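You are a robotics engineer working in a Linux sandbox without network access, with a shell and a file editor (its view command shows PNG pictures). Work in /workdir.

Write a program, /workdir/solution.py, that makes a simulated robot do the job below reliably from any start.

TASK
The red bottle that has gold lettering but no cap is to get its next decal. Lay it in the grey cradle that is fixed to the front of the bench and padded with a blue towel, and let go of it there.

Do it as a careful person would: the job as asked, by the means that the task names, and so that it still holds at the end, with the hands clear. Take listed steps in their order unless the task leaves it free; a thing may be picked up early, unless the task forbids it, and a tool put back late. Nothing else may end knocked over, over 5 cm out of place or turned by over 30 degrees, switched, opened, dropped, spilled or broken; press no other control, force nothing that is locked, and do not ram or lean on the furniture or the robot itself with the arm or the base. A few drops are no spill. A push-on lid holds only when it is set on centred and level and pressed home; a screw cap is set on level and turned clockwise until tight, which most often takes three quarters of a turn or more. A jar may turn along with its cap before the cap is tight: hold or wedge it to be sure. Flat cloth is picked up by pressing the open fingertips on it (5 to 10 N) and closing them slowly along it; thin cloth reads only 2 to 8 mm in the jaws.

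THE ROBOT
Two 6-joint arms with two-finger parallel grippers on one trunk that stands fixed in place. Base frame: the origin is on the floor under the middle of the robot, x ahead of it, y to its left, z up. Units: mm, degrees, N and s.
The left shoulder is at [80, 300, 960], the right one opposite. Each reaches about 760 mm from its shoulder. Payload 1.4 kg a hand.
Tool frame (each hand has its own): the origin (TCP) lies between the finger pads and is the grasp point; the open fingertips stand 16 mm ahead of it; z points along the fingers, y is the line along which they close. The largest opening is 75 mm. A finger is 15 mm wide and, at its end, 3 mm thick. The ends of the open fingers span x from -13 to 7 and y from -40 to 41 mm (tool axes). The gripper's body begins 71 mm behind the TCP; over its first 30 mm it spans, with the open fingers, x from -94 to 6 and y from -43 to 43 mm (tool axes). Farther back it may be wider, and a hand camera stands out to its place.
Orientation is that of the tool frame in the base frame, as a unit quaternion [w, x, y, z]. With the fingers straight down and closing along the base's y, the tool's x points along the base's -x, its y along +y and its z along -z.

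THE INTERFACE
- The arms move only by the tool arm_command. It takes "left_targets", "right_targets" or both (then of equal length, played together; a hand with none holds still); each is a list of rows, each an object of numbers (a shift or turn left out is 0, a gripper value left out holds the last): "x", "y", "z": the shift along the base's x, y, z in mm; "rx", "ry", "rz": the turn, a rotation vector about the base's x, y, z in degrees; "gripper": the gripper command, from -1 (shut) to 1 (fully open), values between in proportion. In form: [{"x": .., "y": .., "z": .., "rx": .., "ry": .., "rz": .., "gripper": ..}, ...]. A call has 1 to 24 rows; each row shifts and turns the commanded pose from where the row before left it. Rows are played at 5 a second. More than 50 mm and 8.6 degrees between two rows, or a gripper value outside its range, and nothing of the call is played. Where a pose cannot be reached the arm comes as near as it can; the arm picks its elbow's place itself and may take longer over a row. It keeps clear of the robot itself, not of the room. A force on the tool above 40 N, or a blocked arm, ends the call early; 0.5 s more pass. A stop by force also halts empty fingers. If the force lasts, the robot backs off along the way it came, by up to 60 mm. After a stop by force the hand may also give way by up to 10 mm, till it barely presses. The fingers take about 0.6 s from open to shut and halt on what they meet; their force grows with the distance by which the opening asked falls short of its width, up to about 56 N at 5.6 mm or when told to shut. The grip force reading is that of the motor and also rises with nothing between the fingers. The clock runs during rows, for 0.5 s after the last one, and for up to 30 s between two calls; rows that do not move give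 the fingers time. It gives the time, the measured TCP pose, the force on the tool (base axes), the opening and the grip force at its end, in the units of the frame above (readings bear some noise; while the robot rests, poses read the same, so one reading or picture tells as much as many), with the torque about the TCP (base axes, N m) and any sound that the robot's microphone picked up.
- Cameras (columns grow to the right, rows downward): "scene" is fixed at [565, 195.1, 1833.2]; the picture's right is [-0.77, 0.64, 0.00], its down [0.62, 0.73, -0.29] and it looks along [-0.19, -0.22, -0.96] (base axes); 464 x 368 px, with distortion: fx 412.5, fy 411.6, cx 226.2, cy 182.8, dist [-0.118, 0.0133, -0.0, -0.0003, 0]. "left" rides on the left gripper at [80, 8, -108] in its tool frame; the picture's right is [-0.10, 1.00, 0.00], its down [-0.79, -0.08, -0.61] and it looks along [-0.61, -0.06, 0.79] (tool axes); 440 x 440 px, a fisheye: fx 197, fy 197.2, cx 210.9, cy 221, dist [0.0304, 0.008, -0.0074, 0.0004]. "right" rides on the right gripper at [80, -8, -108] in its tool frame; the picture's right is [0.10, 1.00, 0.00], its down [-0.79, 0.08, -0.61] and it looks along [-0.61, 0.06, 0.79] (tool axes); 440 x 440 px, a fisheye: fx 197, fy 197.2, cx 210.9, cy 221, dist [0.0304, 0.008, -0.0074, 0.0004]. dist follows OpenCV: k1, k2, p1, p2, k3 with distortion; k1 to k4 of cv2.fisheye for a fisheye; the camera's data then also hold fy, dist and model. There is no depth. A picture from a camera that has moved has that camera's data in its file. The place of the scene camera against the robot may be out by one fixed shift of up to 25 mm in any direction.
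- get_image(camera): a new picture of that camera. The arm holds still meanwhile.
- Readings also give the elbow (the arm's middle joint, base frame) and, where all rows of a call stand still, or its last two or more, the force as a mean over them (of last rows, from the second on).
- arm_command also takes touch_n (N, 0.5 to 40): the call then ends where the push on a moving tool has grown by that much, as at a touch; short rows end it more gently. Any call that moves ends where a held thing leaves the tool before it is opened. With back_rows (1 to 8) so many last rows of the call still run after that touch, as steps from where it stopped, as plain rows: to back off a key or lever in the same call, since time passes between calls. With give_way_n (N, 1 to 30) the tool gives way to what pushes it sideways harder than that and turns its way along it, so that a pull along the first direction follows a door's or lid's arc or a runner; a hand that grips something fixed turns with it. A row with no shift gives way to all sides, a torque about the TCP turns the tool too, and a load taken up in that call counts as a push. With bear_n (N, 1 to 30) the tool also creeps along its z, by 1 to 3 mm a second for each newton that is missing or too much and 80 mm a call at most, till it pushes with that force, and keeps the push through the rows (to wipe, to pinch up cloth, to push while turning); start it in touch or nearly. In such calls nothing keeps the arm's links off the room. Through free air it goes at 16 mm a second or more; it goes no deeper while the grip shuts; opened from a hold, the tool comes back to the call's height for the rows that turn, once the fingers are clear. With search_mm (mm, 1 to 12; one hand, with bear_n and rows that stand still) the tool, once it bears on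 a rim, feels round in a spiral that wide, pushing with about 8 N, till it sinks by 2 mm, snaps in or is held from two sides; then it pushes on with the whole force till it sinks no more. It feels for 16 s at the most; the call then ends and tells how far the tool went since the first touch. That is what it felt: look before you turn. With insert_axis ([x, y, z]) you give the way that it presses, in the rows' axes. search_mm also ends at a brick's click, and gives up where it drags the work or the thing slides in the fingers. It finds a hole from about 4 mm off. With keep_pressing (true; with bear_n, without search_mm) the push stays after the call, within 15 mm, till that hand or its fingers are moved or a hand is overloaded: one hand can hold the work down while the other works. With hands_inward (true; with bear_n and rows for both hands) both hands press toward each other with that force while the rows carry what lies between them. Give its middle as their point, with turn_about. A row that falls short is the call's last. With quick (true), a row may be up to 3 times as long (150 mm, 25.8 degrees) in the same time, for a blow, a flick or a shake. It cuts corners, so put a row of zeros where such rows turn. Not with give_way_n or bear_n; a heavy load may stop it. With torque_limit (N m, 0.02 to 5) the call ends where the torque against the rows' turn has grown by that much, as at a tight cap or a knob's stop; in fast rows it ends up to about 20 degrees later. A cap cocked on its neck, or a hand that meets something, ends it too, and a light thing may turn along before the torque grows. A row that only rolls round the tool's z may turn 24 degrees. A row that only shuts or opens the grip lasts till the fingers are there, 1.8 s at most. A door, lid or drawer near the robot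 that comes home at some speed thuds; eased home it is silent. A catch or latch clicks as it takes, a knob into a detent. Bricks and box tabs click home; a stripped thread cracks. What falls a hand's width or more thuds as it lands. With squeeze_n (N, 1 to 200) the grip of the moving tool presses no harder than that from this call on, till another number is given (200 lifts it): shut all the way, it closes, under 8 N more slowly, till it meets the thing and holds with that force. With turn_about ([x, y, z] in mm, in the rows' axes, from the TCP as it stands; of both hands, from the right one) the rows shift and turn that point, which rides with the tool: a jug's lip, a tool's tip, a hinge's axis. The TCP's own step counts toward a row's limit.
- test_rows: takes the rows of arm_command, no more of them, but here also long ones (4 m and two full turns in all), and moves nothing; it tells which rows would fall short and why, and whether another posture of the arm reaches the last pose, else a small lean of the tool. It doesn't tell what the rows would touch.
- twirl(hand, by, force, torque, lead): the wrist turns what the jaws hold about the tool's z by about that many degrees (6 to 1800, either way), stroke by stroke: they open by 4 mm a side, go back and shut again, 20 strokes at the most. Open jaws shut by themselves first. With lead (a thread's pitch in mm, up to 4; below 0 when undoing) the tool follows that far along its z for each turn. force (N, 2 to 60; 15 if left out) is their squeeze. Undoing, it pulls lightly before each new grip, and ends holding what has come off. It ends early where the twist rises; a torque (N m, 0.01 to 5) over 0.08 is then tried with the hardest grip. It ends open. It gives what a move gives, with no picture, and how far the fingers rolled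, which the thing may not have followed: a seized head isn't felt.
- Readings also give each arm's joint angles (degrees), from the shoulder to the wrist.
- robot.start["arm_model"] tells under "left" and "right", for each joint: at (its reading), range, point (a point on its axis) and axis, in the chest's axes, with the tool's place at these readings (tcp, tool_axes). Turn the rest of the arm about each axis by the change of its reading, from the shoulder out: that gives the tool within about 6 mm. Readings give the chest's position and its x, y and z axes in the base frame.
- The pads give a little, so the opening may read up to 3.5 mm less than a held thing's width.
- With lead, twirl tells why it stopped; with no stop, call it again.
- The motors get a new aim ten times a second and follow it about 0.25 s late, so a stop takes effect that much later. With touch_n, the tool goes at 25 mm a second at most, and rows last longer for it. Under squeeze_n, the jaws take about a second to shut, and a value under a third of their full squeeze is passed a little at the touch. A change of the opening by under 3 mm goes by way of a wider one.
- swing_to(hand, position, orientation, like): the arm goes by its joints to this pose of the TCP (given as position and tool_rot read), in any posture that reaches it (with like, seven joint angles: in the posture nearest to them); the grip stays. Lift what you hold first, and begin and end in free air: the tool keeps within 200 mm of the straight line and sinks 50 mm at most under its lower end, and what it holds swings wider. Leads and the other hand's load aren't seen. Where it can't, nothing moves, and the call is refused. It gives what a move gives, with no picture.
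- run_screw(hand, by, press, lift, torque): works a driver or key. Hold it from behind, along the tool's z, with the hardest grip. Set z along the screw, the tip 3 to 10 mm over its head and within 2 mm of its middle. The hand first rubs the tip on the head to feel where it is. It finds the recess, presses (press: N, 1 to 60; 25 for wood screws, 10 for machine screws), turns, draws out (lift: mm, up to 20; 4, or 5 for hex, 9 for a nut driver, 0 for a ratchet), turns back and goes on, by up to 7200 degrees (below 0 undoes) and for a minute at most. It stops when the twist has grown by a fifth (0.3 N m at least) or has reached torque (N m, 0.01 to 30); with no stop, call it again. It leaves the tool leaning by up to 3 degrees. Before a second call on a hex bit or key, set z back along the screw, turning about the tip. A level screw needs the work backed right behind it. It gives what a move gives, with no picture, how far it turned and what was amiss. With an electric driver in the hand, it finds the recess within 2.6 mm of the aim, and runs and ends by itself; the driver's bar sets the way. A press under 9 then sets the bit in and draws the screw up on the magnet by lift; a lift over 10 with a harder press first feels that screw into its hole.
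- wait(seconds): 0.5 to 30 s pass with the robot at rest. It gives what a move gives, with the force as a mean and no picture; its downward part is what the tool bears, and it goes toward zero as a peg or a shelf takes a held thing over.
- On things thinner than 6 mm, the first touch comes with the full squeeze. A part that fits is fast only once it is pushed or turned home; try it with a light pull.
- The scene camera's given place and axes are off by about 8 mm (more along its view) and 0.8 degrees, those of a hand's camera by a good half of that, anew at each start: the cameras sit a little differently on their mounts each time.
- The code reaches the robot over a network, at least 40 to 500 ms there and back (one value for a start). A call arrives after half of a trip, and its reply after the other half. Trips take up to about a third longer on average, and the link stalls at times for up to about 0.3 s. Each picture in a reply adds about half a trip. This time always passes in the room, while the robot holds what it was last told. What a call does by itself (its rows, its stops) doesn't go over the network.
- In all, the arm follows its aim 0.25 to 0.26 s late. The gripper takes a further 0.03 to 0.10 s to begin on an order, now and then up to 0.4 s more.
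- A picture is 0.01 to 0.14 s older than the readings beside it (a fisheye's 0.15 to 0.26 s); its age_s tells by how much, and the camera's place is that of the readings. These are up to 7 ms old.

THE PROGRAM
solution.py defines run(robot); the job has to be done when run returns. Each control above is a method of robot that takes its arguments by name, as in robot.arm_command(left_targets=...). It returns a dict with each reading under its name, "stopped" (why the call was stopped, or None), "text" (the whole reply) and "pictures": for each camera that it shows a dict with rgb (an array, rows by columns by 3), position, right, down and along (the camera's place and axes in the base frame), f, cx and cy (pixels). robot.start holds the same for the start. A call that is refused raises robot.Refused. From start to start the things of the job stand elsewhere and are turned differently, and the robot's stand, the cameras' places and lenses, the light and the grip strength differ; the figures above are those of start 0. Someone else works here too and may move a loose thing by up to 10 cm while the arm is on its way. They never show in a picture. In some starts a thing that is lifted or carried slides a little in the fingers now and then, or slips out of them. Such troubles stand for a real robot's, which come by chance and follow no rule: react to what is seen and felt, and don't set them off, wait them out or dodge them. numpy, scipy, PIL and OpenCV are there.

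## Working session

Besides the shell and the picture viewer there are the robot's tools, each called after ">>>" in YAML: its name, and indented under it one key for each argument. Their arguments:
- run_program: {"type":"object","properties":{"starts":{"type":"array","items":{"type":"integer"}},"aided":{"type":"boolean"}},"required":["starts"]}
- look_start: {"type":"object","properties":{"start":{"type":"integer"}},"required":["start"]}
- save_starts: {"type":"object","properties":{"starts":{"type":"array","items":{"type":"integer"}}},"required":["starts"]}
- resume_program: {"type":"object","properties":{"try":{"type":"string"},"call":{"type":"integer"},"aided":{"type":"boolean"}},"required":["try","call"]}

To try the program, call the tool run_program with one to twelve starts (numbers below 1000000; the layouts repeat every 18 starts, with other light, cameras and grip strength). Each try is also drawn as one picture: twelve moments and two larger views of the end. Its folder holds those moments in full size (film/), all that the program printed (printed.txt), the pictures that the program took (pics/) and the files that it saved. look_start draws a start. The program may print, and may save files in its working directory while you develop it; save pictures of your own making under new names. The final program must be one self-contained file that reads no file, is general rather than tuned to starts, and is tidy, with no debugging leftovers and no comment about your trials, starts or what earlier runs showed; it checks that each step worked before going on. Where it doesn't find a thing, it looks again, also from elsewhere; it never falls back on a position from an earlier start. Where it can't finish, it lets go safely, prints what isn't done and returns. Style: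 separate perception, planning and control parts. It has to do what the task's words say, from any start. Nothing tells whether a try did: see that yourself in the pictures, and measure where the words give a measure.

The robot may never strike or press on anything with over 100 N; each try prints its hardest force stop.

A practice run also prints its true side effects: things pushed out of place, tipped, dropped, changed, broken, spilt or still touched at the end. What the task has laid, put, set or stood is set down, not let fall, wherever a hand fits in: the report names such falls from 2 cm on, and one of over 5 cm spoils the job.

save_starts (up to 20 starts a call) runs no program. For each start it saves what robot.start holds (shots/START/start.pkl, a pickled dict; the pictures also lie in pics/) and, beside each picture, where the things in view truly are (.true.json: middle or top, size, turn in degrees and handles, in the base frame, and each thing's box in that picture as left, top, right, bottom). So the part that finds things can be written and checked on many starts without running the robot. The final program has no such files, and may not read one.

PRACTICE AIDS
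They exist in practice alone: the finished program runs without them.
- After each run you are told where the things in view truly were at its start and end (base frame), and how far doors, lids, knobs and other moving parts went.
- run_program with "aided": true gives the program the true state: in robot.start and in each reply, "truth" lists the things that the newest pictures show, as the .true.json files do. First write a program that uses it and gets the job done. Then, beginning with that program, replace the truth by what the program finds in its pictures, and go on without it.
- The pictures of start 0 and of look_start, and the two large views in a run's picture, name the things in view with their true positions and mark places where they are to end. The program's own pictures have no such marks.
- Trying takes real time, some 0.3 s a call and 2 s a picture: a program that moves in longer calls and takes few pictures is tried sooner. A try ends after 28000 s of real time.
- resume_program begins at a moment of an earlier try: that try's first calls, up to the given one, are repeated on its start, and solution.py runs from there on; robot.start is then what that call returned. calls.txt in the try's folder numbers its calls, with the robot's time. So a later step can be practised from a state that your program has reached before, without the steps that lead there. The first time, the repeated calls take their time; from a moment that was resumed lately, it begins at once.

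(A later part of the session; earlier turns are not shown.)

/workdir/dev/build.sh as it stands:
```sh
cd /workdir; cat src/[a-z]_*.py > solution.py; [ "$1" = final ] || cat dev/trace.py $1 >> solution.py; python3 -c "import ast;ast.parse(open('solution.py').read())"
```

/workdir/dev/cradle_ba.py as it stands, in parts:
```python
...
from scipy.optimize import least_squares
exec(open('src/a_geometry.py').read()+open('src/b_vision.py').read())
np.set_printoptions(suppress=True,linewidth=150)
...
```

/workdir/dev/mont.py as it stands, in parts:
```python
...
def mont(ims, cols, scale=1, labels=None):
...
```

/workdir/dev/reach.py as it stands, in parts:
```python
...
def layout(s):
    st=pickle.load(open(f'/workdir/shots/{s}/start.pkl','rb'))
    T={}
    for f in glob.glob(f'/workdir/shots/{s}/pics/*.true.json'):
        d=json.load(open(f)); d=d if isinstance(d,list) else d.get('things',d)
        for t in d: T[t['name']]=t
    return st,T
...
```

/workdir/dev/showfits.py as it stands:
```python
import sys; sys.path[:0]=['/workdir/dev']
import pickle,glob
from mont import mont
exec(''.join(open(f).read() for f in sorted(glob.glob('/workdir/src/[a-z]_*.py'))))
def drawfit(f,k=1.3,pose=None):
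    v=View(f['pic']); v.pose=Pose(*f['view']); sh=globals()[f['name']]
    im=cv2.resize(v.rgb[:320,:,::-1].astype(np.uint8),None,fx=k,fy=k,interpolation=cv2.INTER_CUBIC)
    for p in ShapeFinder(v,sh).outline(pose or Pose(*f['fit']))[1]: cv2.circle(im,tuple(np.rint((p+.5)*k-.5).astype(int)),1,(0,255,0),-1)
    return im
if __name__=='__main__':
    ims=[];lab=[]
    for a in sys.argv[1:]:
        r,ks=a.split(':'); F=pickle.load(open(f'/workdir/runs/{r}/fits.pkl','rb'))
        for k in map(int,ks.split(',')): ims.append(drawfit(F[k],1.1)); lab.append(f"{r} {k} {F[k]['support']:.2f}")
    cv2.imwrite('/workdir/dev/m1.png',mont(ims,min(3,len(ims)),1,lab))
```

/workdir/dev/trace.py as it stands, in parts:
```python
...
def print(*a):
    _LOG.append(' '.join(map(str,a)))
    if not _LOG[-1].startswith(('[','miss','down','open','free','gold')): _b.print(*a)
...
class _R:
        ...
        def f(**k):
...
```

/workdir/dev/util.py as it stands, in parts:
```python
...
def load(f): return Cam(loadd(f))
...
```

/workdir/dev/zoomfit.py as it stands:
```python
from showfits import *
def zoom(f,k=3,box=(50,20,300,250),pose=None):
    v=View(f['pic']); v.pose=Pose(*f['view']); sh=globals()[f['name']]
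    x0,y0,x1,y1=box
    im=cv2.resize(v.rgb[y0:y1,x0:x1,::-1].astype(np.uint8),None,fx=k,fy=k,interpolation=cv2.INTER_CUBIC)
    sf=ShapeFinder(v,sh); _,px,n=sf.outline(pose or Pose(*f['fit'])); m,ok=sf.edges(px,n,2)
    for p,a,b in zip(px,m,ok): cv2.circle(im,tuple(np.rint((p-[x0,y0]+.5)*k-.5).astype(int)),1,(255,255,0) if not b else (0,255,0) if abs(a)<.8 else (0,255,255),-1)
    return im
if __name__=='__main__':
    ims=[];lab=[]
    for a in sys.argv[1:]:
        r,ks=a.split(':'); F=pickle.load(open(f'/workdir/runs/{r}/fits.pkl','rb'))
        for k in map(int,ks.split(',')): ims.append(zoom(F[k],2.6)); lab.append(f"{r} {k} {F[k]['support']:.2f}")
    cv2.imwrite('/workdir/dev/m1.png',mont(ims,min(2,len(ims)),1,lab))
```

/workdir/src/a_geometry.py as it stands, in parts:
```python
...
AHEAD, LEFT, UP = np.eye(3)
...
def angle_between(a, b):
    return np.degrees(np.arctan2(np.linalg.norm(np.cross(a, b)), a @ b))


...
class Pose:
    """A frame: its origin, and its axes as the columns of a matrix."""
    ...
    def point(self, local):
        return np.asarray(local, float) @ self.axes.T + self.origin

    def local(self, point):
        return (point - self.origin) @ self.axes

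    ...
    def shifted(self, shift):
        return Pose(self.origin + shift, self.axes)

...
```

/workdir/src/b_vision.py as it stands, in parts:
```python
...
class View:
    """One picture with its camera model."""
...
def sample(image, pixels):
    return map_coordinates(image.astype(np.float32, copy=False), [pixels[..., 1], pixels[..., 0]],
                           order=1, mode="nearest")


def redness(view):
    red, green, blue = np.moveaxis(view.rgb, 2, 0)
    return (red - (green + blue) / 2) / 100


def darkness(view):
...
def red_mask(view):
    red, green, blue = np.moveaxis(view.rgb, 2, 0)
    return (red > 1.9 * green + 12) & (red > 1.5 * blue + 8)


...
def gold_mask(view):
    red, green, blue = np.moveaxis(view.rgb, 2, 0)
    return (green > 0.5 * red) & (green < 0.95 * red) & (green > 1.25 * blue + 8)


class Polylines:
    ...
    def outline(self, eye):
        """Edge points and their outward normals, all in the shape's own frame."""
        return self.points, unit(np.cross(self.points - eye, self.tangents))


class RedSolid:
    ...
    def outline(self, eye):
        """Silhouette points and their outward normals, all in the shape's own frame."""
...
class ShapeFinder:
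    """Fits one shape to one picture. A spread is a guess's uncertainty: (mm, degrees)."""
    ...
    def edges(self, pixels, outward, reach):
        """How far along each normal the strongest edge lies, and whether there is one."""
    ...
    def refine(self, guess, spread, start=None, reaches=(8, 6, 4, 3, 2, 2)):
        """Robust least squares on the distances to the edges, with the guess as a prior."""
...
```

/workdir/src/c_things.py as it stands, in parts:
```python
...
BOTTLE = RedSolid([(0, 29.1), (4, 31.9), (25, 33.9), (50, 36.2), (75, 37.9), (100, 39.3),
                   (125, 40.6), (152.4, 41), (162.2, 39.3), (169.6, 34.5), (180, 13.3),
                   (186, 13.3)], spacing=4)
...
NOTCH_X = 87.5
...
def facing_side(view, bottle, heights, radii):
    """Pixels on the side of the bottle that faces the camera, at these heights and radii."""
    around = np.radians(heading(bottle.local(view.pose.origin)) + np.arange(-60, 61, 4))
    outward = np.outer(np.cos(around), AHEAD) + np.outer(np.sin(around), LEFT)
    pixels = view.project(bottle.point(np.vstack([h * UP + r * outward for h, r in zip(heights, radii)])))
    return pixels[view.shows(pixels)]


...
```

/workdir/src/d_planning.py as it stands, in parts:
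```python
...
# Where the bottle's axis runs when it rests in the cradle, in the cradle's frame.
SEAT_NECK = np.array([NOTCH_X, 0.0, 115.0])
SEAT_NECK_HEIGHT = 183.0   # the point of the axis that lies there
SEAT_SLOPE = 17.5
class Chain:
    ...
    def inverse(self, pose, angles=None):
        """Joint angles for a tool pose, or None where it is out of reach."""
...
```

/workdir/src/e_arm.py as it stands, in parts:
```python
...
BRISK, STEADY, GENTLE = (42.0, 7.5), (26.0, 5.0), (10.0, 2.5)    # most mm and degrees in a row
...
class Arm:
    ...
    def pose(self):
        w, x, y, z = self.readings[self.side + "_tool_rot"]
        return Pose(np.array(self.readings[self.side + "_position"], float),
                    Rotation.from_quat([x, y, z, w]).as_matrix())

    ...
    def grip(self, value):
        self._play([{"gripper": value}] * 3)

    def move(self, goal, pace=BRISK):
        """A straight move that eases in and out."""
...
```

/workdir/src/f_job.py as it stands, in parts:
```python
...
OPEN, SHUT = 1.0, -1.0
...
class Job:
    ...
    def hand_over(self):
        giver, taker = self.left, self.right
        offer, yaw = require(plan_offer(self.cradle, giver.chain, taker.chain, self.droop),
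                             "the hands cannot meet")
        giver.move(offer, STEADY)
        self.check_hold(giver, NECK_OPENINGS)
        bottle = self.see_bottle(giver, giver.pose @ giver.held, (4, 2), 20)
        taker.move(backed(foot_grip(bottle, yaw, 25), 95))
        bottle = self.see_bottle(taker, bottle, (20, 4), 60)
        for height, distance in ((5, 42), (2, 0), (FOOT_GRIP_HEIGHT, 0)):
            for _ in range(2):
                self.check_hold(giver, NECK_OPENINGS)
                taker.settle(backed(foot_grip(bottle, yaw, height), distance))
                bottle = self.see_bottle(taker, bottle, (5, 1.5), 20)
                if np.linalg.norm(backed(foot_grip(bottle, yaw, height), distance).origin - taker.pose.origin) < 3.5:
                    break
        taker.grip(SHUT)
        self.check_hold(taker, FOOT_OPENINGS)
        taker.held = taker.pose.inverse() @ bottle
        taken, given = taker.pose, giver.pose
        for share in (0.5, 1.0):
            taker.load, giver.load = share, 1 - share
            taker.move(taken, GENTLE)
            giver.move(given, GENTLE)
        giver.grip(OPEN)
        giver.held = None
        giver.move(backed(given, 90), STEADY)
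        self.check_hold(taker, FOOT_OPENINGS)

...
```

View /workdir/dev/m1.png

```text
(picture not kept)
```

```bash
cd /workdir/dev && cat > e6.py <<'E'
from reach import *
names={}
for s in range(18):
    for n,t in layout(s)[1].items(): names[n]=1
print([n for n in names if 'bottle' in n or 'cap' in n])
def gs(view,bottle,hs):
    px=facing_side(view,bottle,hs,np.interp(hs,*BOTTLE.profile.T))
    r,g,b=(sample(c,px) for c in np.moveaxis(view.rgb,2,0))
    y=(g-b)/(r+60); return np.mean(y>np.median(y)+0.075)
for d in sorted(glob.glob('../runs/009_*')+glob.glob('../runs/010_*')+['../runs/008_start0']):
    F=pickle.load(open(d+'/fits.pkl','rb')); f=F[2]
    v=View(f['pic']); v.pose=Pose(*f['view']); b=Pose(*f['fit'])
    px=facing_side(v,b,np.arange(192,202,2),[11]*5)
    print(d.split('start')[1],f"{gs(v,b,np.arange(10,150,2)):.3f} plain part {gs(v,b,np.arange(80,150,2)):.3f} mouth {sample(red_mask(v)|gold_mask(v),px).mean():.2f}",end=' | ')
E
python3 e6.py
```

```text
['decorated bottle', 'bottle cradle', 'bottle swab']
0 0.210 plain part 0.037 mouth 0.00 | 1 0.130 plain part 0.013 mouth 0.00 | 10 0.142 plain part 0.006 mouth 0.00 | 13 0.156 plain part 0.004 mouth 0.00 | 2 0.300 plain part 0.253 mouth 0.00 | 4 0.171 plain part 0.008 mouth 0.00 | 9 0.112 plain part 0.050 mouth 0.00 | 11 0.273 plain part 0.385 mouth 0.00 | 12 0.108 plain part 0.035 mouth 0.00 | 14 0.138 plain part 0.029 mouth 0.00 | 15 0.247 plain part 0.182 mouth 0.00 | 16 0.088 plain part 0.039 mouth 0.00 | 17 0.117 plain part 0.039 mouth 0.00 | 3 0.133 plain part 0.002 mouth 0.00 | 5 0.166 plain part 0.000 mouth 0.00 | 6 0.280 plain part 0.335 mouth 0.00 | 7 0.225 plain part 0.359 mouth 0.00 | 8 0.183 plain part 0.002 mouth 0.00 | 
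```

```bash
cd /workdir/dev && nproc && cat > obs.py <<'E'
from reach import *
def observer_set(pats=('008','009','010')):
    out=[]
    for d in sorted(sum((glob.glob(f'../runs/{p}_*') for p in pats),[])):
        F=pickle.load(open(d+'/fits.pkl','rb')); s=int(d.split('start')[1])
        C=np.array(layout(s%18)[1]['bottle cradle']['top'])-[0,0,32]; cr=None
        for i,f in enumerate(F):
            if f['name']=='CRADLE': cr=Pose(*f['fit']); k=0
            elif cr is not None and f['cam']=='left' and f['truth']:
                v=View(f['pic']); v.pose=Pose(*f['view'])
                out.append(dict(run=d.split('/')[-1],i=i,k=k,last=i==len(F)-1,v=v,cr=cr,f=f,c=np.array(f['truth']['centre'])-C,tilt=f['truth']['tilt'])); k+=1
    return out
def err(o,pose):
    q=o['cr'].inverse()@pose
    return np.r_[q.point(102*UP)-o['c'],angle_between(q.z,UP)-o['tilt']]
if __name__=='__main__':
    O=observer_set(); print(O[0]['f']['truth'])
    for name,sel in (('first',lambda o:o['k']==0),('mid',lambda o:o['k']>0 and not o['last']),('last',lambda o:o['last'])):
        E=np.array([err(o,Pose(*o['f']['fit'])) for o in O if sel(o)]); print(name,len(E),E.mean(0),E.std(0),np.abs(E).max(0))
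    N=np.array([(o['cr'].inverse()@Pose(*o['f']['fit'])).point([0*UP,190*UP]).ravel() for o in O if o['last']]); print(N.mean(0),N.std(0))
E
python3 obs.py
```

```text
2
{'name': 'decorated bottle', 'centre': [480.0, -119.0, 1042.0], 'size': [82.0, 82.0, 204.0], 'yaw': -24.0, 'tilt': 76, 'foot_top_z': [972.0, 1111.0]}
first 16 [ 0.7 -9.1 -2.3  0.5] [5.  6.1 1.4 1.3] [19.1 24.1  5.6  3.9]
mid 94 [ 0.1 -5.6 -2.8  0.3] [1.3 2.7 1.5 1.1] [ 5.1 15.   8.9  3.3]
last 16 [ 0.1 -4.1 -2.3 -0.1] [1.1 1.4 1.4 1. ] [2.2 6.6 4.3 1.8]
[-88.9   2.8  57.8  91.9  -8.1 115.2] [2.  2.6 1.6 2.1 2.3 2. ]
```

```bash
cd /workdir/dev && cat > e7.py <<'E'
from obs import *
O=observer_set()
def ch(v): return np.moveaxis(v.rgb,2,0)
def mk(c,cap,k=1):
    def f(v):
        r,g,b=ch(v); x=(r-(g+b)/2)/(r+c)
        return k*np.clip(x,0,cap)
    return f
def mk2(cap):
    def f(v):
        r,g,b=ch(v); x=np.maximum(r-(g+b)/2,0)
        return np.tanh(x/cap)*.5
    return f
V={'abs':redness,'r20,1':mk(20,1),'r20,.5':mk(20,.5),'r20,.35':mk(20,.35),'r40,.5':mk(40,.5),'r40,.35':mk(40,.35),'r80,.35':mk(80,.35),'t40':mk2(40),'t70':mk2(70)}
for n,f in V.items():
    BOTTLE.shade=f; E=[];S=[];N=[]
    for o in O:
        r=ShapeFinder(o['v'],BOTTLE).refine(Pose(*o['f']['guess']),o['f']['spread'],Pose(*o['f']['fit']))
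        E.append(err(o,r.pose)); S.append(r.support)
        if o['last']: N.append((o['cr'].inverse()@r.pose).point(190*UP))
    E=np.array(E); N=np.array(N); print(n,E.mean(0),E.std(0),np.abs(E).max(0),f'sup {np.mean(S):.2f} {np.min(S):.2f}',N.mean(0),N.std(0))
E
python3 e7.py
```

```text
abs [ 0.2 -5.4 -2.5  0.2] [1.6 3.  1.2 1.1] [11.4 21.2  6.2  4.4] sup 0.51 0.38 [ 91.9  -8.2 115.1] [2.1 2.2 1.9]
r20,1 [-0.2 -2.7 -1.4  0.3] [1.2 2.1 1.6 1.6] [3.1 9.9 6.4 4.5] sup 0.54 0.42 [ 91.7  -2.3 117.8] [1.9 2.1 1.7]
r20,.5 [-0.3 -1.2 -0.5  0.2] [1.3 2.  1.6 1.5] [7.2 9.5 7.5 4.1] sup 0.54 0.42 [ 91.5  -1.6 118.2] [1.9 2.3 1.7]
r20,.35 [-0.4  0.9  0.2  0.4] [1.1 1.8 1.2 1.3] [3.1 8.4 4.3 4.9] sup 0.55 0.44 [ 91.6  -0.4 118.1] [2.  2.7 1.6]
r40,.5 [-0.2 -2.3 -1.   0.2] [1.2 2.3 1.6 1.5] [ 4.  11.2  8.7  3.9] sup 0.54 0.44 [ 91.7  -2.4 117.9] [1.9 2.1 1.7]
r40,.35 [-0.3 -0.   0.1  0.3] [1.3 1.8 1.3 1.3] [7.2 6.5 3.7 4.3] sup 0.54 0.44 [ 91.6  -0.9 118.2] [1.9 2.2 1.5]
r80,.35 [-0.1 -1.5 -0.5  0.1] [1.4 2.  1.5 1.3] [9.3 9.7 7.4 3.3] sup 0.52 0.40 [ 91.6  -2.3 118.3] [1.9 2.2 1.6]
t40 [-0.2 -0.3  0.1  0.2] [1.1 2.1 1.1 1. ] [2.7 6.7 4.  2.5] sup 0.55 0.42 [ 91.8  -1.4 117.9] [1.9 1.9 1.3]
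t70 [ 0.1 -2.6 -0.8 -0. ] [1.5 2.3 1.2 1.1] [10.6 13.   4.8  3. ] sup 0.52 0.33 [ 91.8  -3.2 117.8] [2.  2.4 1.7]
```

```bash
cd /workdir/dev && cat > e8.py <<'E'
from obs import *
def mk2(cap):
    def f(v):
        r,g,b=np.moveaxis(v.rgb,2,0); return np.tanh(np.maximum(r-(g+b)/2,0)/cap)*.5
    return f
BOTTLE.shade=mk2(40)
G={}
for d in sorted(glob.glob('../runs/00[789]_*')+glob.glob('../runs/010_*')):
    F=pickle.load(open(d+'/fits.pkl','rb')); ob=False
    for i,f in enumerate(F):
        if f['name']=='CRADLE': ob=True
        if f['name']!='BOTTLE': continue
        kind=('wrong' if '007' in d else 'obs') if ob else 'far' if i==2 else f['cam']
        v=View(f['pic']); v.pose=Pose(*f['view']); hid=np.unpackbits(f['hidden']).reshape(440,440)
        sf=ShapeFinder(v,BOTTLE,hid); old=Pose(*f['fit']); r=sf.refine(Pose(*f['guess']),f['spread'],old)
        P,px,n=sf.outline(r.pose); m,ok=sf.edges(px,n,3); h=r.pose.local(P)[:,2]
        con=np.mean(sample(sf.image,px-2.5*n)-sample(sf.image,px+2.5*n)>0.15)
        dist=np.linalg.norm(r.pose.point(102*UP)-v.pose.origin)-np.linalg.norm(old.point(102*UP)-v.pose.origin)
        G.setdefault(kind,[]).append((r.support,np.mean(ok&(abs(m)<1.5)),con,dist,h[ok],m[ok]))
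bins=[-1,1,5,25,50,75,100,125,150,160,168,178,190]
np.set_printoptions(precision=2)
for k,L in G.items():
    A=np.array([l[:4] for l in L]); h=np.concatenate([l[4] for l in L]); m=np.concatenate([l[5] for l in L])
    print(k,len(L),'mean',A.mean(0),'min',A.min(0),'max',A.max(0)); print('    ',np.array([np.median(m[(h>a)&(h<=b)]) if ((h>a)&(h<=b)).any() else np.nan for a,b in zip(bins,bins[1:])]))
E
python3 e8.py
```

```text
far 19 mean [ 0.96  0.99  0.99 -5.34] min [ 0.84  0.96  0.95 -8.76] max [ 1.  1.  1. -3.]
     [-0.02  0.22 -0.38 -0.09 -0.08 -0.15 -0.04  0.09  0.18 -0.05  0.01  0.29]
left 73 mean [ 0.9   0.97  0.97 -1.23] min [ 0.7   0.83  0.8  -3.13] max [ 1.    1.    1.   -0.28]
     [  nan   nan   nan  0.04 -0.04 -0.13  0.09  0.11 -0.03 -0.12  0.02  0.2 ]
right 85 mean [ 0.78  0.89  0.89 -3.3 ] min [ 0.54  0.65  0.67 -8.73] max [0.92 0.98 0.99 1.71]
     [ 0.04  0.83 -0.04  0.17 -0.02 -0.12 -0.12 -0.02  0.01  0.04   nan  3.42]
wrong 3 mean [  0.28   0.35   0.4  -16.43] min [  0.07   0.13   0.19 -49.64] max [0.38 0.49 0.54 6.55]
     [ 0.18 -1.31 -0.04  0.15 -0.08 -0.08 -0.42  0.15 -0.55  0.53  0.52 -1.45]
obs 126 mean [ 0.55  0.65  0.69 -6.06] min [  0.42   0.51   0.52 -26.52] max [ 0.72  0.86  0.88 -1.19]
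     [ 0.09  0.14 -0.38  0.04 -0.17 -0.06 -0.19 -0.01 -0.15 -0.08  0.47  2.09]
```

```bash
cd /workdir && python3 - <<'E'
p='src/b_vision.py'; s=open(p).read()
s=s.replace('''def redness(view):
    red, green, blue = np.moveaxis(view.rgb, 2, 0)
    return (red - (green + blue) / 2) / 100
''','''def redness(view):
    """Saturates early, so that shade and gloss on a red thing make no edges."""
    red, green, blue = np.moveaxis(view.rgb, 2, 0)
    return np.tanh(np.maximum(red - (green + blue) / 2, 0) / 40) / 2
''')
open(p,'w').write(s)
E
cd dev && cat > e9.py <<'E'
from obs import *
from zoomfit import zoom
O=observer_set(); R=[]
for o in O:
    r=ShapeFinder(o['v'],BOTTLE).refine(Pose(*o['f']['guess']),o['f']['spread'],Pose(*o['f']['fit'])); R.append((r.support,o,r))
R.sort(key=lambda x:x[0])
sel=[R[0],R[1],R[60]]
cv2.imwrite('m1.png',mont([zoom(o['f'],2.3,(70,60,290,250),r.pose) for s,o,r in sel],3,1,[f"{o['run']} {o['i']} {s:.2f}" for s,o,r in sel]))
E
python3 e9.py
```

```text
(no output)
```

View /workdir/dev/m1.png

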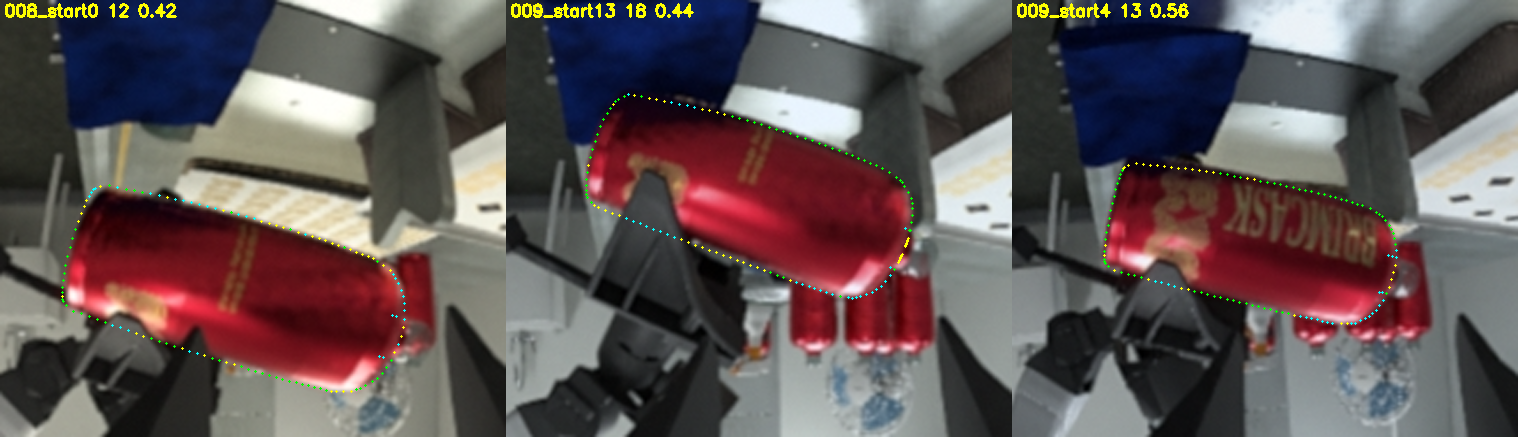

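```bash
cd /workdir
python3 - <<'E'
p='src/f_job.py'; s=open(p).read()
a=s.index("        for share in (0.5, 1.0):"); b=s.index("        giver.grip(OPEN)")
s=s[:a]+'''        taker.load, giver.load = 0.5, 0.0
        taker.move(taken, GENTLE)
        given = given.shifted(-12 * UP)
        giver.move(given, GENTLE)
        taker.load = 1.0
'''+s[b:]
open(p,'w').write(s)
p='src/d_planning.py'; s=open(p).read()
s=s.replace("[NOTCH_X, 0.0, 115.0]","[NOTCH_X, 0.0, 116.0]").replace("SEAT_NECK_HEIGHT = 183.0","SEAT_NECK_HEIGHT = 184.0")
open(p,'w').write(s)
E
sh dev/build.sh
```

```text
(no output)
```

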